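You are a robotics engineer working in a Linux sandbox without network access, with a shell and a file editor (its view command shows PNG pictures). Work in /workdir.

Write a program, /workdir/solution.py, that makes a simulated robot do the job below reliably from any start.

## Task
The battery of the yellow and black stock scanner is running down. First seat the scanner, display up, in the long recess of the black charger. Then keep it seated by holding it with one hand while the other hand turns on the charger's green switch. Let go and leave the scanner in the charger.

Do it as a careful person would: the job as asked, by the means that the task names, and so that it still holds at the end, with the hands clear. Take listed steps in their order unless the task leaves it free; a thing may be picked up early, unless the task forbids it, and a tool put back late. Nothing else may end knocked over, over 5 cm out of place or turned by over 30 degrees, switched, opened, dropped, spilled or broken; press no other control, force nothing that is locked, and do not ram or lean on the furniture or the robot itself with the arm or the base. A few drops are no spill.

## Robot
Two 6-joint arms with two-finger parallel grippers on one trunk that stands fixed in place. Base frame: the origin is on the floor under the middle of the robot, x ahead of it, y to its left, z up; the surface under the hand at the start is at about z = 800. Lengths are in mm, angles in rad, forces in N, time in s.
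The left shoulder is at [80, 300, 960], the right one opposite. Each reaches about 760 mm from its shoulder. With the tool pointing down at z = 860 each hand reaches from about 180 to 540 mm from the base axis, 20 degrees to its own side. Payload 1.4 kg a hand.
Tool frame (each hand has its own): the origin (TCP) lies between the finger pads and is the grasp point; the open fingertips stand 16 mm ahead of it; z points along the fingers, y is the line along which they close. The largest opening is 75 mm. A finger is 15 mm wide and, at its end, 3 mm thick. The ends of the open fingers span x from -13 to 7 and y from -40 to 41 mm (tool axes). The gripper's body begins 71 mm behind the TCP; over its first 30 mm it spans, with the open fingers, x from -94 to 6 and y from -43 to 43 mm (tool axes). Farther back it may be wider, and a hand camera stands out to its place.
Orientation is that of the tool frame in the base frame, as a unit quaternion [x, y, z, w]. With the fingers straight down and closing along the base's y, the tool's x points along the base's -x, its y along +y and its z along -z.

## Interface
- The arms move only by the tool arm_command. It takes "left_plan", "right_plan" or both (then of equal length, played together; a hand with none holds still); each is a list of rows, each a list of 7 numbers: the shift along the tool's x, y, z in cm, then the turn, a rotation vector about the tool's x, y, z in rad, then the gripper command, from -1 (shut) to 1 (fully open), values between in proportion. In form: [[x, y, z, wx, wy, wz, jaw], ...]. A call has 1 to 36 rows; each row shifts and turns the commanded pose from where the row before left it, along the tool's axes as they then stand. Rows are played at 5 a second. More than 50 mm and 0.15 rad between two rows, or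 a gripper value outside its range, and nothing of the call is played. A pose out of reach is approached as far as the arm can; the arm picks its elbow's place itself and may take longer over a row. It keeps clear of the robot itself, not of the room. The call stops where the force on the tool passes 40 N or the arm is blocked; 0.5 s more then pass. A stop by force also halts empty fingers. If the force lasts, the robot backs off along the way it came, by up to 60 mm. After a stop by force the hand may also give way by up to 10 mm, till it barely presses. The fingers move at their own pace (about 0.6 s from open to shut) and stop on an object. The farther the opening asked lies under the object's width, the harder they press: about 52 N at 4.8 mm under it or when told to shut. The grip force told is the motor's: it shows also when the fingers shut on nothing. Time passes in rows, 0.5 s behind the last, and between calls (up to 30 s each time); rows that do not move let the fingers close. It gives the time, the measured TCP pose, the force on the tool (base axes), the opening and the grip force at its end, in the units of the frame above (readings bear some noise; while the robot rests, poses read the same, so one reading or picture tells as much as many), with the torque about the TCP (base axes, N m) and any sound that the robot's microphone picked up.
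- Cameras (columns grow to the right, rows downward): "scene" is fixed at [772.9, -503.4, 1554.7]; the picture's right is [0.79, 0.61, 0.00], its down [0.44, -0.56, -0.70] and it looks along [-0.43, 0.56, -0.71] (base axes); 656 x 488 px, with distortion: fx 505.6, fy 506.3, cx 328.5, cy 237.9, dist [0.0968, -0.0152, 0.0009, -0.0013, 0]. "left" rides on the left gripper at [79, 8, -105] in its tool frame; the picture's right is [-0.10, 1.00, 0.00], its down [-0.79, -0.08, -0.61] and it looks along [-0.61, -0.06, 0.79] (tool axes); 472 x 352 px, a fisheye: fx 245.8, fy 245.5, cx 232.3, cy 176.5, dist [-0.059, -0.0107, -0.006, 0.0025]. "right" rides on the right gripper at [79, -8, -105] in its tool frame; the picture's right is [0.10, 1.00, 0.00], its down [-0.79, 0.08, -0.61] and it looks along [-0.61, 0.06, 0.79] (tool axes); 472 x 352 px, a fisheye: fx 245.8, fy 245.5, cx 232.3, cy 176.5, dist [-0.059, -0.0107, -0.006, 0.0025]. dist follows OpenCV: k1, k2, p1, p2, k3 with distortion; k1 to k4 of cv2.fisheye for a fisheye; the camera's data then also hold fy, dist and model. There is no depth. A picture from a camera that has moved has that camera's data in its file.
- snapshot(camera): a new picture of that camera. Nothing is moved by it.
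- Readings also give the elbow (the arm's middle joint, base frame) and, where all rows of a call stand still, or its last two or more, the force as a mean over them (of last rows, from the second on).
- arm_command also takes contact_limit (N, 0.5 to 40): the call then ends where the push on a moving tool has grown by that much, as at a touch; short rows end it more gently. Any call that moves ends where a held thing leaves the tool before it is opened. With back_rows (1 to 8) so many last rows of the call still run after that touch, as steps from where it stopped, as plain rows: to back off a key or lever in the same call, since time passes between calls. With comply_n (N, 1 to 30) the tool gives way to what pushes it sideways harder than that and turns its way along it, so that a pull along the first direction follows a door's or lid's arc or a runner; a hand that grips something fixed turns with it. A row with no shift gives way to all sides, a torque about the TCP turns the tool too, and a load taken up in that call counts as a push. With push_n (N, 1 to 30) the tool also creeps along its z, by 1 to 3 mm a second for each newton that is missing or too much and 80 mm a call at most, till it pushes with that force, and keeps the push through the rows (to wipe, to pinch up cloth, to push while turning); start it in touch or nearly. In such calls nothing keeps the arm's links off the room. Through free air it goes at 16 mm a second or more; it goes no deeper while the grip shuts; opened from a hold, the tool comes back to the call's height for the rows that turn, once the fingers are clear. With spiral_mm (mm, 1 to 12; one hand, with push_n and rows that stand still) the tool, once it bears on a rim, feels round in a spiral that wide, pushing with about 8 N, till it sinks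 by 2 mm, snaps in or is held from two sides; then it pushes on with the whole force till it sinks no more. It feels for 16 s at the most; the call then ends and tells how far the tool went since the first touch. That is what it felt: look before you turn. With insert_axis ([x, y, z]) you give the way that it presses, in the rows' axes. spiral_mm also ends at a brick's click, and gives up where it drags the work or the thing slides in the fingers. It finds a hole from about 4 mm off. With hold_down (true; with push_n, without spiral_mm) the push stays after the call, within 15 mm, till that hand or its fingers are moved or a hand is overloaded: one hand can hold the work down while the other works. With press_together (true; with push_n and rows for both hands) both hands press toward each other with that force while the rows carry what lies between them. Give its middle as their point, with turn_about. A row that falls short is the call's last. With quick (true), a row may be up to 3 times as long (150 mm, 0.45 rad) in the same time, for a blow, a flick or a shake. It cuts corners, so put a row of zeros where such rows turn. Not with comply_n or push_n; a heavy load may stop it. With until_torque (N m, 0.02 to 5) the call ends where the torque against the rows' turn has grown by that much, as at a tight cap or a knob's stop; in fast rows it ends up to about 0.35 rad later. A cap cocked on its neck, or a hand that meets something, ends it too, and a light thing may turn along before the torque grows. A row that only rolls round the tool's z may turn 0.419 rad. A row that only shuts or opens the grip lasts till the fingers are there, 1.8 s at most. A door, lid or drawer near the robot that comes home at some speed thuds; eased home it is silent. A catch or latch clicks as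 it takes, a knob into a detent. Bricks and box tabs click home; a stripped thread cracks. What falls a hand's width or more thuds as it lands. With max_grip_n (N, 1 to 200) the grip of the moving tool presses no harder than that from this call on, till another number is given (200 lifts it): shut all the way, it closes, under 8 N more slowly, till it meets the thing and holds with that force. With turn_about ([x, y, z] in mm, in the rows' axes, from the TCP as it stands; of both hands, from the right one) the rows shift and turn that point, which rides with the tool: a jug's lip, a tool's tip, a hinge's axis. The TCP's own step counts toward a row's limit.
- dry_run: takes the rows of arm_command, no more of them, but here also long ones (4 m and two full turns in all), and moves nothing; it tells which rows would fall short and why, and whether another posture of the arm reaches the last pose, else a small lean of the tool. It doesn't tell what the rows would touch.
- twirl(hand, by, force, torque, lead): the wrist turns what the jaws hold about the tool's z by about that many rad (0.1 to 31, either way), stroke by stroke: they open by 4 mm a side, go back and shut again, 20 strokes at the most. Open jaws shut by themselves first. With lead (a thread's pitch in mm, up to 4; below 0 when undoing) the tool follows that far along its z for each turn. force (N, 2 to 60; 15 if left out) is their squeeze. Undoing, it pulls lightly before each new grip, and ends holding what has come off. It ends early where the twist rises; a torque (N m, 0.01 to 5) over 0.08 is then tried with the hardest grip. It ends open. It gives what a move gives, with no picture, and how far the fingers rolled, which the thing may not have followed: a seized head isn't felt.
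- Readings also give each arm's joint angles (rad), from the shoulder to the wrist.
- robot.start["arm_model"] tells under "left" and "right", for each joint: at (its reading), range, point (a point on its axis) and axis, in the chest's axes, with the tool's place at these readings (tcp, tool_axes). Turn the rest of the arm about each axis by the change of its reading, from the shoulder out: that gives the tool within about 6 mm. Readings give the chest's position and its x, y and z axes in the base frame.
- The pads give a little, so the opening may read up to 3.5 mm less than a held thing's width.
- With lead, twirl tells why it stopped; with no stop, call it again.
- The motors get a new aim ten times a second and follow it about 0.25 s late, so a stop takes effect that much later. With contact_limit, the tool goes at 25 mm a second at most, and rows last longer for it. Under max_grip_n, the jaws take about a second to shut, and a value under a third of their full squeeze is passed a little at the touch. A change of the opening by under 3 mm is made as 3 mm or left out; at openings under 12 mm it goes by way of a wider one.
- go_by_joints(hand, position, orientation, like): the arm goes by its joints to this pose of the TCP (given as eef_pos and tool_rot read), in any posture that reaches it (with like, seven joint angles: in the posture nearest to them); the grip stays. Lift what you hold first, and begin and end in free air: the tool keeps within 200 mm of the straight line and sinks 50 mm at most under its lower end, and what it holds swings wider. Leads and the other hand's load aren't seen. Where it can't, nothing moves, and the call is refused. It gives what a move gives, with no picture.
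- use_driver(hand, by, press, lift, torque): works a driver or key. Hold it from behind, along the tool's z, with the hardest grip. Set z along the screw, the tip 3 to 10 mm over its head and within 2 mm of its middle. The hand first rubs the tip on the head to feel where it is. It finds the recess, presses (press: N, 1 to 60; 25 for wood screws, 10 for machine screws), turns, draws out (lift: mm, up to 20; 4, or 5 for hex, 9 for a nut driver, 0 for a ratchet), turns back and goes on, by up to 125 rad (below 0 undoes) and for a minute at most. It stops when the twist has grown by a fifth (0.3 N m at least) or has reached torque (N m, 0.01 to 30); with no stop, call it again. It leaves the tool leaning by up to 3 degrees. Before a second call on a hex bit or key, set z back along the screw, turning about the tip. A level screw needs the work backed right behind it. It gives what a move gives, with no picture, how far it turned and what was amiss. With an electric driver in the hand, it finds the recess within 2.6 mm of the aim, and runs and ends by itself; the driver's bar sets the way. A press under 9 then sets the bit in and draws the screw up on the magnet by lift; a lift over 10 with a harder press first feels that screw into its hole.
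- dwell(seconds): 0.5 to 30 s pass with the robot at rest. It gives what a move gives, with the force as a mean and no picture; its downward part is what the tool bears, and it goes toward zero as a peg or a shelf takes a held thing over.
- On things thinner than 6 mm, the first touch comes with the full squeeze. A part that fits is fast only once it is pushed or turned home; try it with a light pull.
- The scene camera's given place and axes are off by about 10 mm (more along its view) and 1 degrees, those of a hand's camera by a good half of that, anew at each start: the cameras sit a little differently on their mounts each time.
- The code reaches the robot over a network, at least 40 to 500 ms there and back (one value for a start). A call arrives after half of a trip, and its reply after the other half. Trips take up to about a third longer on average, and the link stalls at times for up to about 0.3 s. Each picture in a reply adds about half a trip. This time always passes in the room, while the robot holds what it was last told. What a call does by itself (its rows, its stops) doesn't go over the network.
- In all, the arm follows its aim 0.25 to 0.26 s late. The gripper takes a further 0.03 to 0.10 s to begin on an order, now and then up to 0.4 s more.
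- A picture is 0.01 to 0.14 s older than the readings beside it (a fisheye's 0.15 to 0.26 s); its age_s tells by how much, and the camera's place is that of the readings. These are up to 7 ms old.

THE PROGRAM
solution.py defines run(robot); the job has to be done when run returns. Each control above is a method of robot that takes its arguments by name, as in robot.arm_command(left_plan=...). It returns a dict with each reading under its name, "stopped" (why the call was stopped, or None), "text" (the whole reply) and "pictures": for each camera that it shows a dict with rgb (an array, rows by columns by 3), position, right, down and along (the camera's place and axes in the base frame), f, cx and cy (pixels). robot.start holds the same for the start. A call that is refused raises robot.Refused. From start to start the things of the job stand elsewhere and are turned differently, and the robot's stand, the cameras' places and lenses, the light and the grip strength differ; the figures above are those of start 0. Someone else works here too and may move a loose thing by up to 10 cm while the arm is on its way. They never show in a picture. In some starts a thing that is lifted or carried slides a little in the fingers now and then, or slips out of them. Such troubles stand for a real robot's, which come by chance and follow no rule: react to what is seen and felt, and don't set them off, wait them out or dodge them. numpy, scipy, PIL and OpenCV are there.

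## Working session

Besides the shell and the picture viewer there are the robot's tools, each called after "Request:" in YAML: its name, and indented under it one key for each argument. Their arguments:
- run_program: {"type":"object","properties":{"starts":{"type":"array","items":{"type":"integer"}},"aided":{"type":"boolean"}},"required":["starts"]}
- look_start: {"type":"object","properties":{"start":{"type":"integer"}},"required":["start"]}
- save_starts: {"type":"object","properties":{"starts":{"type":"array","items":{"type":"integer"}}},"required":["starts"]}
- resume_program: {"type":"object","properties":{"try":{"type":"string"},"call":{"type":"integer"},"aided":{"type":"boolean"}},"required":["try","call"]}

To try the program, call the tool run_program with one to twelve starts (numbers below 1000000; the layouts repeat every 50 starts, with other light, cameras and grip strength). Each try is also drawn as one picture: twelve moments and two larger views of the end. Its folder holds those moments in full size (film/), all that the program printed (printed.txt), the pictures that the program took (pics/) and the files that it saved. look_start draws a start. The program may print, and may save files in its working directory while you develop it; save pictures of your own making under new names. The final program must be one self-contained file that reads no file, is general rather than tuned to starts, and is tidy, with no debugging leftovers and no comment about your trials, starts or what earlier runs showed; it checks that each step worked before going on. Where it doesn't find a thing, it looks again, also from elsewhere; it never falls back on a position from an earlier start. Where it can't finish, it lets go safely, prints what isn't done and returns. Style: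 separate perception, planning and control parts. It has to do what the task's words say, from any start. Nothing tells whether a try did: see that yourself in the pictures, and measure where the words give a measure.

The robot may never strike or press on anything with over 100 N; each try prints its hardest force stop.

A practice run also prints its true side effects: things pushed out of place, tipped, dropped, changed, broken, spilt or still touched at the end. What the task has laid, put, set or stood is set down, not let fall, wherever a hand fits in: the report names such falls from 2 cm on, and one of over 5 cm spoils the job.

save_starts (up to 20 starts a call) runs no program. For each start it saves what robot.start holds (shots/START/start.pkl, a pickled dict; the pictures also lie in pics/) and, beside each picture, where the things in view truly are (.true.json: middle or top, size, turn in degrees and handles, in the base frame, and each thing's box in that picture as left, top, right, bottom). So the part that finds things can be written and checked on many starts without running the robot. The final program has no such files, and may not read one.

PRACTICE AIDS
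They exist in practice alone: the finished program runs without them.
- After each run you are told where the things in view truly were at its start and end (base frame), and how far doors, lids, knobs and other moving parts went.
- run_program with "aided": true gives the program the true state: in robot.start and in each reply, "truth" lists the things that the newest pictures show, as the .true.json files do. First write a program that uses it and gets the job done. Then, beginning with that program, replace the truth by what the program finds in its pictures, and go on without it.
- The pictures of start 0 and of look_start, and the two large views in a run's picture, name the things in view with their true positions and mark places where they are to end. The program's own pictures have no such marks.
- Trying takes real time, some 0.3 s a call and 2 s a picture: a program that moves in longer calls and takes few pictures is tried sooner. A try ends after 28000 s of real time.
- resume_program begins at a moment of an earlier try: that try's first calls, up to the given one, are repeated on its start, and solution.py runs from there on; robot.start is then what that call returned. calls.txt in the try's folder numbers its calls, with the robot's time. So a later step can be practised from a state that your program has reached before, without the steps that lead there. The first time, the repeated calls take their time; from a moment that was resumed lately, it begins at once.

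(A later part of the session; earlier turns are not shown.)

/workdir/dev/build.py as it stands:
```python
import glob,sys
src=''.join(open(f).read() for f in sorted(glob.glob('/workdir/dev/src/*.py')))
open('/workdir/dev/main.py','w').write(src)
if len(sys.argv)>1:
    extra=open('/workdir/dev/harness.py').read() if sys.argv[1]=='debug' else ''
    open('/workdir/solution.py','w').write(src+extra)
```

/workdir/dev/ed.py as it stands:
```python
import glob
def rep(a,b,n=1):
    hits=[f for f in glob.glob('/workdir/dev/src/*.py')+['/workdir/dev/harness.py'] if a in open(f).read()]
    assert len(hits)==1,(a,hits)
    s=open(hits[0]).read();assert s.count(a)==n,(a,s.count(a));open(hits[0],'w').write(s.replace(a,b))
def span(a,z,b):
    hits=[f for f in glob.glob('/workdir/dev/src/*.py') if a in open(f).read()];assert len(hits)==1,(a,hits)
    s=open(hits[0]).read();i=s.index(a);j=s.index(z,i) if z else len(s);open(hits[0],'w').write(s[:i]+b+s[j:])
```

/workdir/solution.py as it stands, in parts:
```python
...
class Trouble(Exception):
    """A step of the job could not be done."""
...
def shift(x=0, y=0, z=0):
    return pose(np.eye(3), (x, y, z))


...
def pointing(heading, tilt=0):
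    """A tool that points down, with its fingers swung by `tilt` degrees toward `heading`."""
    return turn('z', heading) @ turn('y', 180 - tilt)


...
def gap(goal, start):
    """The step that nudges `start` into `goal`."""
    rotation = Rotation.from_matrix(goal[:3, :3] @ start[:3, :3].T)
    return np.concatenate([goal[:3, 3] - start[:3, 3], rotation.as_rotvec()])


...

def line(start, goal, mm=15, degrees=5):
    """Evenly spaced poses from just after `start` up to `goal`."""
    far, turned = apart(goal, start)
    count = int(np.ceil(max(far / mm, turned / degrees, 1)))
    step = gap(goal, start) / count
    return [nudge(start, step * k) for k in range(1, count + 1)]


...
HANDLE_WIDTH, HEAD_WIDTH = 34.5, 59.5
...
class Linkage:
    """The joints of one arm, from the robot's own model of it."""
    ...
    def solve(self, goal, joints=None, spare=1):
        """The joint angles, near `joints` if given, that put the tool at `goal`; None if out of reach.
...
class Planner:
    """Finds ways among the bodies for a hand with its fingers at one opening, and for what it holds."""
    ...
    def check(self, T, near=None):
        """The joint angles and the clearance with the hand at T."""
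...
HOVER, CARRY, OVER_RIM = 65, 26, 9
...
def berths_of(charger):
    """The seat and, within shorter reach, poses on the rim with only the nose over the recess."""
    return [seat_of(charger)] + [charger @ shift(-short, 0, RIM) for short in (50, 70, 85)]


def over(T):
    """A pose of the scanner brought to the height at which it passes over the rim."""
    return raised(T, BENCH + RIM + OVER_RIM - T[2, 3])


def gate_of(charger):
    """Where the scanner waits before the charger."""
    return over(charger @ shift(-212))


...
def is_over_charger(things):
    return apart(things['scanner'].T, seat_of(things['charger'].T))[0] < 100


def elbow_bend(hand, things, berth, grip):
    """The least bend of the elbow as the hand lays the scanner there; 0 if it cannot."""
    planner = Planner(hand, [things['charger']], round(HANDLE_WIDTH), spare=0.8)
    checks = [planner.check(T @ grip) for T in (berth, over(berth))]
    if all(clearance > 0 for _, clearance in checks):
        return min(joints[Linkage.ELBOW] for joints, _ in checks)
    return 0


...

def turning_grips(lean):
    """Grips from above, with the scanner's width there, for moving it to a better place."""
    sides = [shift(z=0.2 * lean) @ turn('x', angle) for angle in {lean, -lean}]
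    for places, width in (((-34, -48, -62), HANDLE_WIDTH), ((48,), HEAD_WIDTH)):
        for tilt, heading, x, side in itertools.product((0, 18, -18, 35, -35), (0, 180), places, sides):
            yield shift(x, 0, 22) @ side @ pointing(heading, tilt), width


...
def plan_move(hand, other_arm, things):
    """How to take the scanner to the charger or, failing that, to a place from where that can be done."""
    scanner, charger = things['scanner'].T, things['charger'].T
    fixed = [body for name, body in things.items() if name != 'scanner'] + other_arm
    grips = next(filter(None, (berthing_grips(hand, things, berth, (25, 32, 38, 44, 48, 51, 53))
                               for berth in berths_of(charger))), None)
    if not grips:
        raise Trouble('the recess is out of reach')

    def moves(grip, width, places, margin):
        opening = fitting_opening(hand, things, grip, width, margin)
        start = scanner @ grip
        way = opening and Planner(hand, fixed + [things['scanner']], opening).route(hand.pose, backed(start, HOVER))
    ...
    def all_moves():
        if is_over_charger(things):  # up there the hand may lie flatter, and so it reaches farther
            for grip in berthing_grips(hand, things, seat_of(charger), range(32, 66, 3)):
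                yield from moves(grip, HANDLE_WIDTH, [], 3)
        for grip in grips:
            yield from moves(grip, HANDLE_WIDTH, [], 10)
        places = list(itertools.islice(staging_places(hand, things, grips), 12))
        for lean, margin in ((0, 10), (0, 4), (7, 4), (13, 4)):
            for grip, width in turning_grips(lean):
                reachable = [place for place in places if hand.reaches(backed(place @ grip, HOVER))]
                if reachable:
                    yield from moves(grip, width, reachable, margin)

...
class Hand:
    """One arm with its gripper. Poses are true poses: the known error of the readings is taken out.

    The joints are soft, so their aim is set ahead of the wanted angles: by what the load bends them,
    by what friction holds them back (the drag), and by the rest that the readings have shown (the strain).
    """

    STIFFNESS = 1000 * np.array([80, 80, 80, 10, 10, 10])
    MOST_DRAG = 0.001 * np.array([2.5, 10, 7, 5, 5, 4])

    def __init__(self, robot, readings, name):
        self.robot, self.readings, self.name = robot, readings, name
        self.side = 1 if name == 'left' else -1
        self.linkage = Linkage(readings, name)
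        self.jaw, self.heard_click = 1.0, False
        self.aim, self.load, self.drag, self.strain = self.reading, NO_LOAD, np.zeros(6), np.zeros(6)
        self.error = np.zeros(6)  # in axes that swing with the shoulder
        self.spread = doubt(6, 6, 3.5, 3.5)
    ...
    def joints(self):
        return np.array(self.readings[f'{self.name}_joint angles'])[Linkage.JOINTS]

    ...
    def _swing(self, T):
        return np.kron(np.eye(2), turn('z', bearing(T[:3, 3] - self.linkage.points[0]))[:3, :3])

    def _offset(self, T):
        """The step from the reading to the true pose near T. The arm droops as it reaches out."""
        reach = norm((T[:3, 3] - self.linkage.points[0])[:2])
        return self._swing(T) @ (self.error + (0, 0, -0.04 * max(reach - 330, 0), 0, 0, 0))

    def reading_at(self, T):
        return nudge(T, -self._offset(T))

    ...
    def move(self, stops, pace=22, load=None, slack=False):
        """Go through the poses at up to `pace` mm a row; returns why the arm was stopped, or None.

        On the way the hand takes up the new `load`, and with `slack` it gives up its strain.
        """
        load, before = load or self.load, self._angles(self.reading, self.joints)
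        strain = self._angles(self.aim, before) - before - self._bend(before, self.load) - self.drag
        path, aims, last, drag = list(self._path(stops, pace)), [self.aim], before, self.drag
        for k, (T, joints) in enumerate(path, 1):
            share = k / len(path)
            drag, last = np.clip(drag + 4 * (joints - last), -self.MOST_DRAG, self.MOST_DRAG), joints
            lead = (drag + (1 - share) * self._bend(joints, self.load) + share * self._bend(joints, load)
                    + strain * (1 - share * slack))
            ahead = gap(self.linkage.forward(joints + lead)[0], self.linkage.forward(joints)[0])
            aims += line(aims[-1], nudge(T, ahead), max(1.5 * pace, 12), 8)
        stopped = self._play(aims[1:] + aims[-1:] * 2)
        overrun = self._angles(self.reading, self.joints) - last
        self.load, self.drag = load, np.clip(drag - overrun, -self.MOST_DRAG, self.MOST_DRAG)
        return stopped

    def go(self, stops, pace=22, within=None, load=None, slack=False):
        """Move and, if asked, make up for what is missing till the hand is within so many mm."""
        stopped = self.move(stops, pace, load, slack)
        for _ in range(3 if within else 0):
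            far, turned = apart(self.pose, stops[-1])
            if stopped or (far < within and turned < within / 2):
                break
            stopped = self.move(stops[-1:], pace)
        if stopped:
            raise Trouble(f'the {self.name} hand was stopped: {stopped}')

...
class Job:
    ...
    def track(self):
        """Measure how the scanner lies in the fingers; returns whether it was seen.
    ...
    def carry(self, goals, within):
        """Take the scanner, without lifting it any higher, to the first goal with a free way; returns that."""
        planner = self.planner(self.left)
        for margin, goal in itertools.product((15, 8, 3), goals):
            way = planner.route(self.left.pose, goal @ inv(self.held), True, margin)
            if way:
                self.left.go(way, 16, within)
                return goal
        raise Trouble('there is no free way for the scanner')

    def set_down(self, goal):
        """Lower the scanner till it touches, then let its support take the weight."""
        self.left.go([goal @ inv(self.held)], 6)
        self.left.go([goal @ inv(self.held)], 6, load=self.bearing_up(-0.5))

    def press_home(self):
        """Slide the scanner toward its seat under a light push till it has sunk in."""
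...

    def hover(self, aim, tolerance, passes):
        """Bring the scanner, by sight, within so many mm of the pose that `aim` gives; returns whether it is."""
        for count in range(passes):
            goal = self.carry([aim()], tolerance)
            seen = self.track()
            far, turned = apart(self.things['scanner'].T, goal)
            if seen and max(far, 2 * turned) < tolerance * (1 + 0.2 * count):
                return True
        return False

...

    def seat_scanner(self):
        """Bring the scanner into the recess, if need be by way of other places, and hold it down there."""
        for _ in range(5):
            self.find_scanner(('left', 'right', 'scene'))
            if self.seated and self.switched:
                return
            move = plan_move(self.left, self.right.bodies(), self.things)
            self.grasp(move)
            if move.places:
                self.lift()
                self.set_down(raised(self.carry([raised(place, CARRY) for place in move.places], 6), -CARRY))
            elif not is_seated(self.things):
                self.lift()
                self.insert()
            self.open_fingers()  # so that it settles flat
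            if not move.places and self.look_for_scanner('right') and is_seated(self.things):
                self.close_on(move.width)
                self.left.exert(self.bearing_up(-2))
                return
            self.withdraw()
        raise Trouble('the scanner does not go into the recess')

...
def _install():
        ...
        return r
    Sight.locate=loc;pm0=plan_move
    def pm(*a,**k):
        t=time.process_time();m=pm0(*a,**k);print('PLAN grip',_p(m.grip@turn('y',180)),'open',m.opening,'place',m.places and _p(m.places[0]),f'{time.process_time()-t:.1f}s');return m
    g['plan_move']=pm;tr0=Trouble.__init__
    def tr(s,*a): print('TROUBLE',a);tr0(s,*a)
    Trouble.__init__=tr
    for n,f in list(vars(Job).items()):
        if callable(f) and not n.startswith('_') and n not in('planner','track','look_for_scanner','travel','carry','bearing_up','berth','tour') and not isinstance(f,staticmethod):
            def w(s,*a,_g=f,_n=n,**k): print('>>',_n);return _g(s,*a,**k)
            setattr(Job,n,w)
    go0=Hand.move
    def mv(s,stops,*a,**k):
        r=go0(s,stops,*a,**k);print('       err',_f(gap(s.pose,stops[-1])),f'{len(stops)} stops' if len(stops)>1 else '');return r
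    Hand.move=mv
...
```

```bash
cd /workdir/dev; cp -r src src_v3; cat > e1.py <<'P'
from ed import *
rep("""    MOST_DRAG = 0.001 * np.array([2.5, 10, 7, 5, 5, 4])
""","")
rep("""    def _offset(self, T):
        \"\"\"The step from the reading to the true pose near T. The arm droops as it reaches out.\"\"\"
        reach = norm((T[:3, 3] - self.linkage.points[0])[:2])
        return self._swing(T) @ (self.error + (0, 0, -0.04 * max(reach - 330, 0), 0, 0, 0))
""","""    def _stretch(self, T):
        return max(norm((T[:3, 3] - self.linkage.points[0])[:2]) - 330, 0)

    def _offset(self, T):
        \"\"\"The step from the reading to the true pose near T. The arm droops as it stretches out.\"\"\"
        return self._swing(T) @ (self.error + (0, 0, -0.04 * self._stretch(T), 0, 0, 0))

    def _limit_drag(self, drag, T):
        most = 0.001 * np.array([2.5, 8 + self._stretch(T) / 35, 7, 5, 5, 4])
        return np.clip(drag, -most, most)
""")
rep("drag, last = np.clip(drag + 4 * (joints - last), -self.MOST_DRAG, self.MOST_DRAG), joints","drag, last = self._limit_drag(drag + 4 * (joints - last), T), joints")
rep("load, np.clip(drag - overrun, -self.MOST_DRAG, self.MOST_DRAG)","load, self._limit_drag(drag - overrun, self.reading)")
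span("    def go(self, stops","        if stopped:\n            raise",'''    def go(self, stops, pace=22, within=None, load=None, slack=False):
        """Move and, if asked, make up for what is missing till the hand is within so many mm."""
        stopped = self.move(stops, pace, load, slack)
        for _ in range(3 if within else 0):
            if stopped or is_near(self.pose, stops[-1], within):
                break
            stopped = self.move(stops[-1:], pace)
''')
rep('''def line(start, goal''','''def is_near(a, b, within):
    """Whether poses agree within so many mm (one number, or one for each axis) and half as many degrees."""
    step = gap(a, b)
    return norm(step[:3] / within) < 1 and np.degrees(norm(step[3:])) < np.min(within) / 2


def line(start, goal''')
span("    def hover(self, aim","    def seat_scanner",'''    def hover(self, goal, across, passes):
        """Bring the scanner, by sight, within so many mm of the goal; the height matters less."""
        for count in range(passes):
            within = np.array([across, across, 7]) * (1 + 0.2 * count)
            self.carry([goal], within)
            if self.track() and is_near(self.things['scanner'].T, goal, within):
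                return
        raise Trouble('the scanner cannot be brought over the recess')

    def insert(self):
        """Lay the scanner in the recess or, if the hand does not reach that with its grip, half way in."""
        charger = self.things['charger'].T
        if not is_over_charger(self.things):
            self.hover(gate_of(charger), 7, 4)
        berths = berths_of(charger)
        berth = next((berth for berth in berths if elbow_bend(self.left, berth, inv(self.held)) > 0.5), None)
        if berth is None:
            raise Trouble('the recess is out of reach with this grip')
        self.hover(over(berth), 2.5, 7)
        self.set_down(berth)
        if berth is berths[0]:
            self.press_home()

''')
rep("self.left.go(way, 16, within)","self.left.go(way, 16, within)")
rep("""for place in move.places], 6), -CARRY))""","""for place in move.places], 7), -CARRY))""")
span("def elbow_bend","def turning_grips",'''def elbow_bend(hand, berth, grip):
    """The least bend of the elbow as the hand lays the scanner there; 0 if it does not reach."""
    postures = [hand.linkage.solve(hand.reading_at(T @ grip), spare=0.5) for T in (berth, over(berth))]
    return min(0 if joints is None else joints[Linkage.ELBOW] for joints in postures)


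def berthing_grips(hand, things, berth, tilts, least_bend):
    """The grips on the handle with which the hand can lay the scanner there, the easiest first."""
    planner, rated = Planner(hand, [things['charger']], round(HANDLE_WIDTH), spare=0.8), []
    for x, tilt in itertools.product((-45, -54, -62), tilts):
        grip = shift(x, 0, 21) @ pointing(0, tilt)
        bend = elbow_bend(hand, berth, grip)
        if bend > least_bend and planner.check(berth @ grip)[1] > 2:
            rated.append((tilt - 0.5 * x + 100 * max(0.9 - bend, 0), grip))
    return [grip for _, grip in sorted(rated, key=lambda pair: pair[0])][:6]


''')
rep("(25, 32, 38, 44, 48, 51, 53))","(25, 32, 38, 44, 48, 51, 53), 0.7)")
rep("range(32, 66, 3))","range(34, 65, 3), 0.55)")
rep("not in('planner','track','look_for_scanner','travel','carry','bearing_up','berth','tour')","not in('planner','track','look_for_scanner','travel','carry','bearing_up','tour')")
P
python3 e1.py; python3 build.py debug; grep -n "MOST_DRAG" solution.py; python3 q1.py 0 10 7 33 1 13 17
```

```text
0 -1 [ 10.  49. 110.] sc [313.0, 248.0, 800.0] [-82.0, grip [-34.0, 0.0, 22.0] [0.0, -0.0, 0.0] op64 way1 goal [-260.0, 50.0, 0.0] [0.0, 0.0, 0.0] 1.5
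10 45 [ 49.  99. 148.] sc [314.0, 61.0, 800.0] [-110.0, grip [-45.0, 0.0, 21.0] [0.0, -53.0, 0.0] op64 way1 goal seat 0.9
7 6 [ 17.  54. 148.] sc [416.0, 150.0, 800.0] [111.0, grip [-34.0, 0.0, 22.0] [180.0, -0.0, 0.0] op64 way1 goal [-225.0, 0.0, 0.0] [25.0, 0.0, 0.0] 1.2
33 -1 [ 11.  51. 143.] sc [402.0, 33.0, 800.0] [-169.0, grip [-34.0, 0.0, 22.0] [180.0, -0.0, 0.0] op64 way1 goal [-225.0, 0.0, 0.0] [25.0, 0.0, 0.0] 1.2
1 38 [ 39.  88. 148.] sc [341.0, 87.0, 800.0] [-77.0, grip [-45.0, 0.0, 21.0] [0.0, -48.0, 0.0] op64 way1 goal seat 0.4
13 2 [ 13.  52. 110.] sc [322.0, 123.0, 800.0] [107.0, grip [-34.0, 0.0, 22.0] [180.0, -0.0, 0.0] op64 way1 goal [-225.0, 50.0, 0.0] [25.0, 0.0, 0.0] 1.6
17 42 [ 48.  97. 148.] sc [359.0, 161.0, 800.0] [172.0, grip [-34.0, 0.0, 22.0] [180.0, -0.0, 0.0] op64 way1 goal [-260.0, 0.0, 0.0] [25.0, 0.0, 0.0] 1.5grep: solution.py: No such file or directory
```

Request:
run_program:
  starts: [61,64,66,68,73,74]
  aided: true

```text
start 61: the program ran to its end; ended at 127 s after 67 calls; force stops 0; side effects: scanner is still touched; picture: runs/012_start61/film.png
truly, at the start (base frame, mm): stock scanner middle [437.0, 73.0, 818.0], turned -139.0 degrees; scanner cradle top [638.0, 0.0, 825.0], turned -90.0 degrees; scanner charger power switch middle [577.0, -55.0, 839.0], turned to -0.0 degrees (shut 0.0, open 56.0); infrared thermometer middle [512.0, -370.0, 818.0], turned 90.0 degrees; infrared thermometer measure button middle [527.0, -370.0, 836.0], slid to -0.0 (shut 0.0, open 4.0); thickness gauge lifting knob middle [445.0, 420.0, 908.0], slid to -0.0 (shut 0.0, open 18.0); thickness gauge zero button middle [451.0, 356.0, 988.0], slid to -0.0 (shut 0.0, open 4.0); thickness gauge power switch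 middle [497.0, 340.0, 844.0], turned to -0.0 degrees (shut 0.0, open 56.0); stock scanner scan button middle [428.0, 84.0, 836.0], slid to -0.0 (shut 0.0, open 4.0); mixing bench third drawer middle [375.0, -67.0, 691.0], slid to 0.0 (shut 0.0, open 330.0)
truly, at the end (base frame, mm): stock scanner middle [420.0, -2.0, 861.0], turned -90.0 degrees; scanner cradle top [638.0, 0.0, 825.0], turned -90.0 degrees; scanner charger power switch middle [577.0, -55.0, 839.0], turned to -0.0 degrees (shut 0.0, open 56.0); stock scanner scan button middle [407.0, -2.0, 880.0], slid to -0.0 (shut 0.0, open 4.0); infrared thermometer measure button middle [527.0, -370.0, 836.0], slid to -0.0 (shut 0.0, open 4.0); infrared thermometer middle [512.0, -370.0, 818.0], turned 90.0 degrees
truly, parts that move: scanner charger power switch turns from 0 (shut) to 56 (open) degrees: -0 at the start, -0 to -0 on the way, -0 at the end; infrared thermometer measure button slides from 0 (shut) to 4 (open) mm: -0 at the start, -0 to -0 on the way, -0 at the end; thickness gauge lifting knob slides from 0 (shut) to 18 (open) mm: -0 at the start, -0 to -0 on the way, -0 at the end; thickness gauge zero button slides from 0 (shut) to 4 (open) mm: -0 at the start, -0 to -0 on the way, -0 at the end; thickness gauge power switch turns from 0 (shut) to 56 (open) degrees: -0 at the start, -0 to -0 on the way, -0 at the end; stock scanner scan button slides from 0 (shut) to 4 (open) mm: -0 at the start, -0 to -0 on the way, -0 at the end; mixing bench third drawer slides from 0 (shut) to 330 (open) mm: 0 at the start, 0 to 0 on the way, 0 at the end
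TROUBLE ('the left hand was stopped: stopped in row 7 (left hand): the held thing left the tool; the commanded pose is now the measured one',)
TROUBLE ('the left hand was stopped: stopped in row 8 (left hand): the held thing left the tool; the commanded pose is now the measured one',)
TROUBLE ('the left hand was stopped: stopped in row 7 (left hand): the held thing left the tool; the commanded pose is now the measured one',)
~~~~~~~~~^^
  File "solution.py", line 1367, in w
    def w(s,*a,_g=f,_n=n,**k): print('>>',_n);return _g(s,*a,**k)
                                                     ~~^^^^^^^^^^
  File "solution.py", line 1193, in insert
    self.hover(gate_of(charger), 7, 4)
    ~~~~~~~~~~^^^^^^^^^^^^^^^^^^^^^^^^
  File "solution.py", line 1367, in w
    def w(s,*a,_g=f,_n=n,**k): print('>>',_n);return _g(s,*a,**k)
                                                     ~~^^^^^^^^^^
  File "solution.py", line 1184, in hover
    self.carry([goal], within)
    ~~~~~~~~~~^^^^^^^^^^^^^^^^
  File "solution.py", line 1149, in carry
    self.left.go(way, 16, within)
    ~~~~~~~~~~~~^^^^^^^^^^^^^^^^^
  File "solution.py", line 995, in go
    for _ in range(3 if within else 0):
                        ^^^^^^
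ValueError: The truth value of an array with more than one element is ambiguous. Use a.any() or a.all()

start 64: the program ran to its end; ended at 59 s after 23 calls; force stops 0; side effects: scanner is still touched; picture: runs/012_start64/film.png
truly, at the start (base frame, mm): stock scanner middle [525.0, 102.0, 818.0], turned -141.0 degrees; scanner cradle top [688.0, -50.0, 825.0], turned -90.0 degrees; scanner charger power switch middle [627.0, -105.0, 839.0], turned to -0.0 degrees (shut 0.0, open 56.0); thickness gauge lifting knob middle [495.0, 370.0, 908.0], slid to -0.0 (shut 0.0, open 18.0); infrared thermometer middle [607.0, -285.0, 818.0], turned 90.0 degrees; thickness gauge zero button middle [501.0, 306.0, 988.0], slid to -0.0 (shut 0.0, open 4.0); infrared thermometer measure button middle [622.0, -285.0, 836.0], slid to -0.0 (shut 0.0, open 4.0); marker filter middle [330.0, 536.0, 850.0], turned 90.0 degrees; thickness gauge power switch middle [547.0, 290.0, 844.0], turned to -0.0 degrees (shut 0.0, open 56.0); mixing bench third drawer middle [425.0, -117.0, 691.0], slid to 0.0 (shut 0.0, open 330.0); marker filter middle [330.0, 579.0, 850.0], turned 90.0 degrees; stock scanner scan button middle [516.0, 113.0, 836.0], slid to -0.0 (shut 0.0, open 4.0); marker filter middle [330.0, 622.0, 850.0], turned 90.0 degrees
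truly, at the end (base frame, mm): stock scanner middle [482.0, -42.0, 871.0], turned -91.0 degrees; scanner cradle top [688.0, -50.0, 825.0], turned -90.0 degrees; scanner charger power switch middle [627.0, -105.0, 839.0], turned to -0.0 degrees (shut 0.0, open 56.0); stock scanner scan button middle [468.0, -42.0, 889.0], slid to -0.0 (shut 0.0, open 4.0); infrared thermometer measure button middle [622.0, -285.0, 836.0], slid to -0.0 (shut 0.0, open 4.0); infrared thermometer middle [607.0, -285.0, 818.0], turned 90.0 degrees; thickness gauge zero button middle [501.0, 306.0, 988.0], slid to -0.0 (shut 0.0, open 4.0)
truly, parts that move: scanner charger power switch turns from 0 (shut) to 56 (open) degrees: -0 at the start, -0 to -0 on the way, -0 at the end; thickness gauge lifting knob slides from 0 (shut) to 18 (open) mm: -0 at the start, -0 to -0 on the way, -0 at the end; thickness gauge zero button slides from 0 (shut) to 4 (open) mm: -0 at the start, -0 to -0 on the way, -0 at the end; infrared thermometer measure button slides from 0 (shut) to 4 (open) mm: -0 at the start, -0 to -0 on the way, -0 at the end; thickness gauge power switch turns from 0 (shut) to 56 (open) degrees: -0 at the start, -0 to -0 on the way, -0 at the end; mixing bench third drawer slides from 0 (shut) to 330 (open) mm: 0 at the start, 0 to 0 on the way, 0 at the end; stock scanner scan button slides from 0 (shut) to 4 (open) mm: -0 at the start, -0 to -0 on the way, -0 at the end
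~~~~~~~~~^^
  File "solution.py", line 1367, in w
    def w(s,*a,_g=f,_n=n,**k): print('>>',_n);return _g(s,*a,**k)
                                                     ~~^^^^^^^^^^
  File "solution.py", line 1193, in insert
    self.hover(gate_of(charger), 7, 4)
    ~~~~~~~~~~^^^^^^^^^^^^^^^^^^^^^^^^
  File "solution.py", line 1367, in w
    def w(s,*a,_g=f,_n=n,**k): print('>>',_n);return _g(s,*a,**k)
                                                     ~~^^^^^^^^^^
  File "solution.py", line 1184, in hover
    self.carry([goal], within)
    ~~~~~~~~~~^^^^^^^^^^^^^^^^
  File "solution.py", line 1149, in carry
    self.left.go(way, 16, within)
    ~~~~~~~~~~~~^^^^^^^^^^^^^^^^^
  File "solution.py", line 995, in go
    for _ in range(3 if within else 0):
                        ^^^^^^
ValueError: The truth value of an array with more than one element is ambiguous. Use a.any() or a.all()

start 66: the program ran to its end; ended at 231 s after 73 calls; force stops 0; side effects: none; picture: runs/012_start66/film.png
truly, at the start (base frame, mm): stock scanner middle [527.0, 92.0, 818.0], turned 170.0 degrees; scanner cradle top [638.0, -100.0, 825.0], turned -90.0 degrees; scanner charger power switch middle [577.0, -155.0, 839.0], turned to -0.0 degrees (shut 0.0, open 56.0); thickness gauge lifting knob middle [445.0, 320.0, 908.0], slid to -0.0 (shut 0.0, open 18.0); thickness gauge zero button middle [451.0, 256.0, 988.0], slid to -0.0 (shut 0.0, open 4.0); infrared thermometer middle [557.0, -392.0, 818.0], turned 90.0 degrees; marker filter middle [280.0, 486.0, 850.0], turned 90.0 degrees; infrared thermometer measure button middle [572.0, -392.0, 836.0], slid to -0.0 (shut 0.0, open 4.0); thickness gauge power switch middle [497.0, 240.0, 844.0],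 turned to -0.0 degrees (shut 0.0, open 56.0); marker filter middle [280.0, 529.0, 850.0], turned 90.0 degrees; mixing bench third drawer middle [375.0, -167.0, 691.0], slid to 0.0 (shut 0.0, open 330.0); marker filter middle [280.0, 572.0, 850.0], turned 90.0 degrees; stock scanner scan button middle [530.0, 107.0, 836.0], slid to -0.0 (shut 0.0, open 4.0); ink bottle middle [645.0, 560.0, 854.0], turned -99.0 degrees; mixing bench second drawer middle [375.0, 700.0, 691.0], slid to 0.0 (shut 0.0, open 330.0)
truly, at the end (base frame, mm): stock scanner middle [378.0, -45.0, 818.0], turned -88.0 degrees; scanner cradle top [638.0, -100.0, 825.0], turned -90.0 degrees; scanner charger power switch middle [577.0, -155.0, 839.0], turned to -0.0 degrees (shut 0.0, open 56.0); stock scanner scan button middle [364.0, -45.0, 836.0], slid to -0.0 (shut 0.0, open 4.0); infrared thermometer measure button middle [572.0, -392.0, 836.0], slid to -0.0 (shut 0.0, open 4.0); infrared thermometer middle [557.0, -392.0, 818.0], turned 90.0 degrees; thickness gauge zero button middle [451.0, 256.0, 988.0], slid to -0.0 (shut 0.0, open 4.0); thickness gauge power switch middle [497.0, 240.0, 844.0], turned to -0.0 degrees (shut 0.0, open 56.0); thickness gauge lifting knob middle [445.0, 320.0, 908.0], slid to -0.0 (shut 0.0, open 18.0)
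truly, parts that move: scanner charger power switch turns from 0 (shut) to 56 (open) degrees: -0 at the start, -0 to -0 on the way, -0 at the end; thickness gauge lifting knob slides from 0 (shut) to 18 (open) mm: -0 at the start, -0 to -0 on the way, -0 at the end; thickness gauge zero button slides from 0 (shut) to 4 (open) mm: -0 at the start, -0 to -0 on the way, -0 at the end; infrared thermometer measure button slides from 0 (shut) to 4 (open) mm: -0 at the start, -0 to -0 on the way, -0 at the end; thickness gauge power switch turns from 0 (shut) to 56 (open) degrees: -0 at the start, -0 to -0 on the way, -0 at the end; mixing bench third drawer slides from 0 (shut) to 330 (open) mm: 0 at the start, 0 to 0 on the way, 0 at the end; stock scanner scan button slides from 0 (shut) to 4 (open) mm: -0 at the start, -0 to -0 on the way, -0 at the end; mixing bench second drawer slides from 0 (shut) to 330 (open) mm: 0 at the start, 0 to 0 on the way, 0 at the end
TROUBLE ('the hand finds no way to the scanner',)
TROUBLE ('the hand finds no way to the scanner',)
TROUBLE ('the hand finds no way to the scanner',)
TROUBLE ('the hand finds no way to the scanner',)
TROUBLE ('the scanner has moved',)
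TROUBLE ('the left hand was stopped: out of reach',)
TROUBLE ('the left hand was stopped: out of reach',)
TROUBLE ('the left hand was stopped: out of reach',)
Not done: seating the scanner and switching on, because the left hand was stopped: out of reach.

start 68: the program ran to its end; ended at 130 s after 57 calls; force stops 0; side effects: scanner is still touched; picture: runs/012_start68/film.png
truly, at the start (base frame, mm): stock scanner middle [484.0, 143.0, 818.0], turned 116.0 degrees; scanner cradle top [638.0, -100.0, 825.0], turned -90.0 degrees; scanner charger power switch middle [577.0, -155.0, 839.0], turned to -0.0 degrees (shut 0.0, open 56.0); thickness gauge lifting knob middle [445.0, 320.0, 908.0], slid to -0.0 (shut 0.0, open 18.0); infrared thermometer middle [557.0, -273.0, 818.0], turned 90.0 degrees; infrared thermometer measure button middle [572.0, -273.0, 836.0], slid to -0.0 (shut 0.0, open 4.0); thickness gauge zero button middle [451.0, 256.0, 988.0], slid to -0.0 (shut 0.0, open 4.0); marker filter middle [280.0, 486.0, 850.0], turned 90.0 degrees; thickness gauge power switch middle [497.0, 240.0, 844.0], turned to -0.0 degrees (shut 0.0, open 56.0); marker filter middle [280.0, 529.0, 850.0], turned 90.0 degrees; mixing bench third drawer middle [375.0, -167.0, 691.0], slid to 0.0 (shut 0.0, open 330.0); stock scanner scan button middle [497.0, 150.0, 836.0], slid to -0.0 (shut 0.0, open 4.0); marker filter middle [280.0, 572.0, 850.0], turned 90.0 degrees; marker filter middle [280.0, 615.0, 850.0], turned 90.0 degrees; ink bottle middle [645.0, 560.0, 854.0], turned -99.0 degrees; mixing bench second drawer middle [375.0, 700.0, 691.0], slid to 0.0 (shut 0.0, open 330.0)
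truly, at the end (base frame, mm): stock scanner middle [429.0, -98.0, 860.0], turned -91.0 degrees; scanner cradle top [638.0, -100.0, 825.0], turned -90.0 degrees; scanner charger power switch middle [577.0, -155.0, 839.0], turned to -0.0 degrees (shut 0.0, open 56.0); stock scanner scan button middle [414.0, -98.0, 878.0], slid to -0.0 (shut 0.0, open 4.0); infrared thermometer measure button middle [572.0, -273.0, 836.0], slid to -0.0 (shut 0.0, open 4.0); infrared thermometer middle [557.0, -273.0, 818.0], turned 90.0 degrees; mixing bench third drawer middle [375.0, -167.0, 691.0], slid to 0.0 (shut 0.0, open 330.0); thickness gauge power switch middle [497.0, 240.0, 844.0], turned to -0.0 degrees (shut 0.0, open 56.0); thickness gauge zero button middle [451.0, 256.0, 988.0], slid to -0.0 (shut 0.0, open 4.0); thickness gauge lifting knob middle [445.0, 320.0, 908.0], slid to -0.0 (shut 0.0, open 18.0)
truly, parts that move: scanner charger power switch turns from 0 (shut) to 56 (open) degrees: -0 at the start, -0 to -0 on the way, -0 at the end; thickness gauge lifting knob slides from 0 (shut) to 18 (open) mm: -0 at the start, -0 to -0 on the way, -0 at the end; infrared thermometer measure button slides from 0 (shut) to 4 (open) mm: -0 at the start, -0 to -0 on the way, -0 at the end; thickness gauge zero button slides from 0 (shut) to 4 (open) mm: -0 at the start, -0 to -0 on the way, -0 at the end; thickness gauge power switch turns from 0 (shut) to 56 (open) degrees: -0 at the start, -0 to -0 on the way, -0 at the end; mixing bench third drawer slides from 0 (shut) to 330 (open) mm: 0 at the start, 0 to 0 on the way, 0 at the end; stock scanner scan button slides from 0 (shut) to 4 (open) mm: -0 at the start, -0 to -0 on the way, -0 at the end; mixing bench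 second drawer slides from 0 (shut) to 330 (open) mm: 0 at the start, 0 to 0 on the way, 0 at the end
TROUBLE ('the scanner has moved',)
~~~~~~~~~^^
  File "solution.py", line 1367, in w
    def w(s,*a,_g=f,_n=n,**k): print('>>',_n);return _g(s,*a,**k)
                                                     ~~^^^^^^^^^^
  File "solution.py", line 1193, in insert
    self.hover(gate_of(charger), 7, 4)
    ~~~~~~~~~~^^^^^^^^^^^^^^^^^^^^^^^^
  File "solution.py", line 1367, in w
    def w(s,*a,_g=f,_n=n,**k): print('>>',_n);return _g(s,*a,**k)
                                                     ~~^^^^^^^^^^
  File "solution.py", line 1184, in hover
    self.carry([goal], within)
    ~~~~~~~~~~^^^^^^^^^^^^^^^^
  File "solution.py", line 1149, in carry
    self.left.go(way, 16, within)
    ~~~~~~~~~~~~^^^^^^^^^^^^^^^^^
  File "solution.py", line 995, in go
    for _ in range(3 if within else 0):
                        ^^^^^^
ValueError: The truth value of an array with more than one element is ambiguous. Use a.any() or a.all()

start 73: the program ran to its end; ended at 92 s after 41 calls; force stops 0; side effects: scanner is still touched; picture: runs/012_start73/film.png
truly, at the start (base frame, mm): stock scanner middle [590.0, 205.0, 818.0], turned 18.0 degrees; scanner cradle top [688.0, 0.0, 825.0], turned -90.0 degrees; scanner charger power switch middle [627.0, -55.0, 839.0], turned to -0.0 degrees (shut 0.0, open 56.0); thickness gauge lifting knob middle [495.0, 420.0, 908.0], slid to -0.0 (shut 0.0, open 18.0); thickness gauge zero button middle [501.0, 356.0, 988.0], slid to -0.0 (shut 0.0, open 4.0); thickness gauge power switch middle [547.0, 340.0, 844.0], turned to -0.0 degrees (shut 0.0, open 56.0); infrared thermometer middle [607.0, -271.0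, 818.0], turned 90.0 degrees; infrared thermometer measure button middle [622.0, -271.0, 836.0], slid to -0.0 (shut 0.0, open 4.0); stock scanner scan button middle [595.0, 191.0, 836.0], slid to -0.0 (shut 0.0, open 4.0); marker filter middle [330.0, 586.0, 850.0], turned 90.0 degrees; mixing bench third drawer middle [425.0, -67.0, 691.0], slid to 0.0 (shut 0.0, open 330.0); marker filter middle [330.0, 629.0, 850.0], turned 90.0 degrees; marker filter middle [330.0, 672.0, 850.0], turned 90.0 degrees; marker filter middle [330.0, 715.0, 850.0], turned 90.0 degrees
truly, at the end (base frame, mm): stock scanner middle [474.0, 1.0, 867.0], turned -90.0 degrees; scanner cradle top [688.0, 0.0, 825.0], turned -90.0 degrees; scanner charger power switch middle [627.0, -55.0, 839.0], turned to -0.0 degrees (shut 0.0, open 56.0); stock scanner scan button middle [460.0, 1.0, 885.0], slid to -0.0 (shut 0.0, open 4.0); infrared thermometer measure button middle [622.0, -271.0, 836.0], slid to -0.0 (shut 0.0, open 4.0); mixing bench third drawer middle [425.0, -67.0, 691.0], slid to 0.0 (shut 0.0, open 330.0); infrared thermometer middle [607.0, -271.0, 818.0], turned 90.0 degrees; thickness gauge power switch middle [547.0, 340.0, 844.0], turned to -0.0 degrees (shut 0.0, open 56.0); thickness gauge zero button middle [501.0, 356.0, 988.0], slid to -0.0 (shut 0.0, open 4.0); thickness gauge lifting knob middle [495.0, 420.0, 908.0], slid to -0.0 (shut 0.0, open 18.0)
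truly, parts that move: scanner charger power switch turns from 0 (shut) to 56 (open) degrees: -0 at the start, -0 to -0 on the way, -0 at the end; thickness gauge lifting knob slides from 0 (shut) to 18 (open) mm: -0 at the start, -0 to -0 on the way, -0 at the end; thickness gauge zero button slides from 0 (shut) to 4 (open) mm: -0 at the start, -0 to -0 on the way, -0 at the end; thickness gauge power switch turns from 0 (shut) to 56 (open) degrees: -0 at the start, -0 to -0 on the way, -0 at the end; infrared thermometer measure button slides from 0 (shut) to 4 (open) mm: -0 at the start, -0 to -0 on the way, -0 at the end; stock scanner scan button slides from 0 (shut) to 4 (open) mm: -0 at the start, -0 to -0 on the way, -0 at the end; mixing bench third drawer slides from 0 (shut) to 330 (open) mm: 0 at the start, 0 to 0 on the way, 0 at the end
~~~~~~~~~^^
  File "solution.py", line 1367, in w
    def w(s,*a,_g=f,_n=n,**k): print('>>',_n);return _g(s,*a,**k)
                                                     ~~^^^^^^^^^^
  File "solution.py", line 1193, in insert
    self.hover(gate_of(charger), 7, 4)
    ~~~~~~~~~~^^^^^^^^^^^^^^^^^^^^^^^^
  File "solution.py", line 1367, in w
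    def w(s,*a,_g=f,_n=n,**k): print('>>',_n);return _g(s,*a,**k)
                                                     ~~^^^^^^^^^^
  File "solution.py", line 1184, in hover
    self.carry([goal], within)
    ~~~~~~~~~~^^^^^^^^^^^^^^^^
  File "solution.py", line 1149, in carry
    self.left.go(way, 16, within)
    ~~~~~~~~~~~~^^^^^^^^^^^^^^^^^
  File "solution.py", line 995, in go
    for _ in range(3 if within else 0):
                        ^^^^^^
ValueError: The truth value of an array with more than one element is ambiguous. Use a.any() or a.all()

start 74: the program ran to its end; ended at 86 s after 44 calls; force stops 0; side effects: scanner is still touched; picture: runs/012_start74/film.png
truly, at the start (base frame, mm): stock scanner middle [395.0, 235.0, 818.0], turned -170.0 degrees; scanner cradle top [638.0, 0.0, 825.0], turned -90.0 degrees; scanner charger power switch middle [577.0, -55.0, 839.0], turned to -0.0 degrees (shut 0.0, open 56.0); stock scanner scan button middle [392.0, 250.0, 836.0], slid to -0.0 (shut 0.0, open 4.0); thickness gauge lifting knob middle [445.0, 420.0, 908.0], slid to -0.0 (shut 0.0, open 18.0); thickness gauge zero button middle [451.0, 356.0, 988.0], slid to -0.0 (shut 0.0, open 4.0); thickness gauge power switch middle [497.0, 340.0, 844.0], turned to -0.0 degrees (shut 0.0, open 56.0); infrared thermometer middle [557.0, -182.0, 818.0], turned 90.0 degrees; infrared thermometer measure button middle [572.0, -182.0, 836.0], slid to -0.0 (shut 0.0, open 4.0); marker filter middle [280.0, 586.0, 850.0], turned 90.0 degrees; mixing bench third drawer middle [375.0, -67.0, 691.0], slid to 0.0 (shut 0.0, open 330.0); marker filter middle [280.0, 629.0, 850.0], turned 90.0 degrees; marker filter middle [280.0, 672.0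, 850.0], turned 90.0 degrees
truly, at the end (base frame, mm): stock scanner middle [426.0, -3.0, 865.0], turned -90.0 degrees; scanner cradle top [638.0, 0.0, 825.0], turned -90.0 degrees; scanner charger power switch middle [577.0, -55.0, 839.0], turned to -0.0 degrees (shut 0.0, open 56.0); stock scanner scan button middle [412.0, -3.0, 883.0], slid to -0.0 (shut 0.0, open 4.0); infrared thermometer measure button middle [572.0, -182.0, 836.0], slid to -0.0 (shut 0.0, open 4.0); infrared thermometer middle [557.0, -182.0, 818.0], turned 90.0 degrees; mixing bench third drawer middle [375.0, -67.0, 691.0], slid to 0.0 (shut 0.0, open 330.0); thickness gauge power switch middle [497.0, 340.0, 844.0], turned to -0.0 degrees (shut 0.0, open 56.0); thickness gauge zero button middle [451.0, 356.0, 988.0], slid to -0.0 (shut 0.0, open 4.0); thickness gauge lifting knob middle [445.0, 420.0, 908.0], slid to -0.0 (shut 0.0, open 18.0)
truly, parts that move: scanner charger power switch turns from 0 (shut) to 56 (open) degrees: -0 at the start, -0 to -0 on the way, -0 at the end; stock scanner scan button slides from 0 (shut) to 4 (open) mm: -0 at the start, -0 to -0 on the way, -0 at the end; thickness gauge lifting knob slides from 0 (shut) to 18 (open) mm: -0 at the start, -0 to -0 on the way, -0 at the end; thickness gauge zero button slides from 0 (shut) to 4 (open) mm: -0 at the start, -0 to -0 on the way, -0 at the end; thickness gauge power switch turns from 0 (shut) to 56 (open) degrees: -0 at the start, -0 to -0 on the way, -0 at the end; infrared thermometer measure button slides from 0 (shut) to 4 (open) mm: -0 at the start, -0 to -0 on the way, -0 at the end; mixing bench third drawer slides from 0 (shut) to 330 (open) mm: 0 at the start, 0 to 0 on the way, 0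 at the end
~~~~~~~~~^^
  File "solution.py", line 1367, in w
    def w(s,*a,_g=f,_n=n,**k): print('>>',_n);return _g(s,*a,**k)
                                                     ~~^^^^^^^^^^
  File "solution.py", line 1193, in insert
    self.hover(gate_of(charger), 7, 4)
    ~~~~~~~~~~^^^^^^^^^^^^^^^^^^^^^^^^
  File "solution.py", line 1367, in w
    def w(s,*a,_g=f,_n=n,**k): print('>>',_n);return _g(s,*a,**k)
                                                     ~~^^^^^^^^^^
  File "solution.py", line 1184, in hover
    self.carry([goal], within)
    ~~~~~~~~~~^^^^^^^^^^^^^^^^
  File "solution.py", line 1149, in carry
    self.left.go(way, 16, within)
    ~~~~~~~~~~~~^^^^^^^^^^^^^^^^^
  File "solution.py", line 995, in go
    for _ in range(3 if within else 0):
                        ^^^^^^
ValueError: The truth value of an array with more than one element is ambiguous. Use a.any() or a.all()
```

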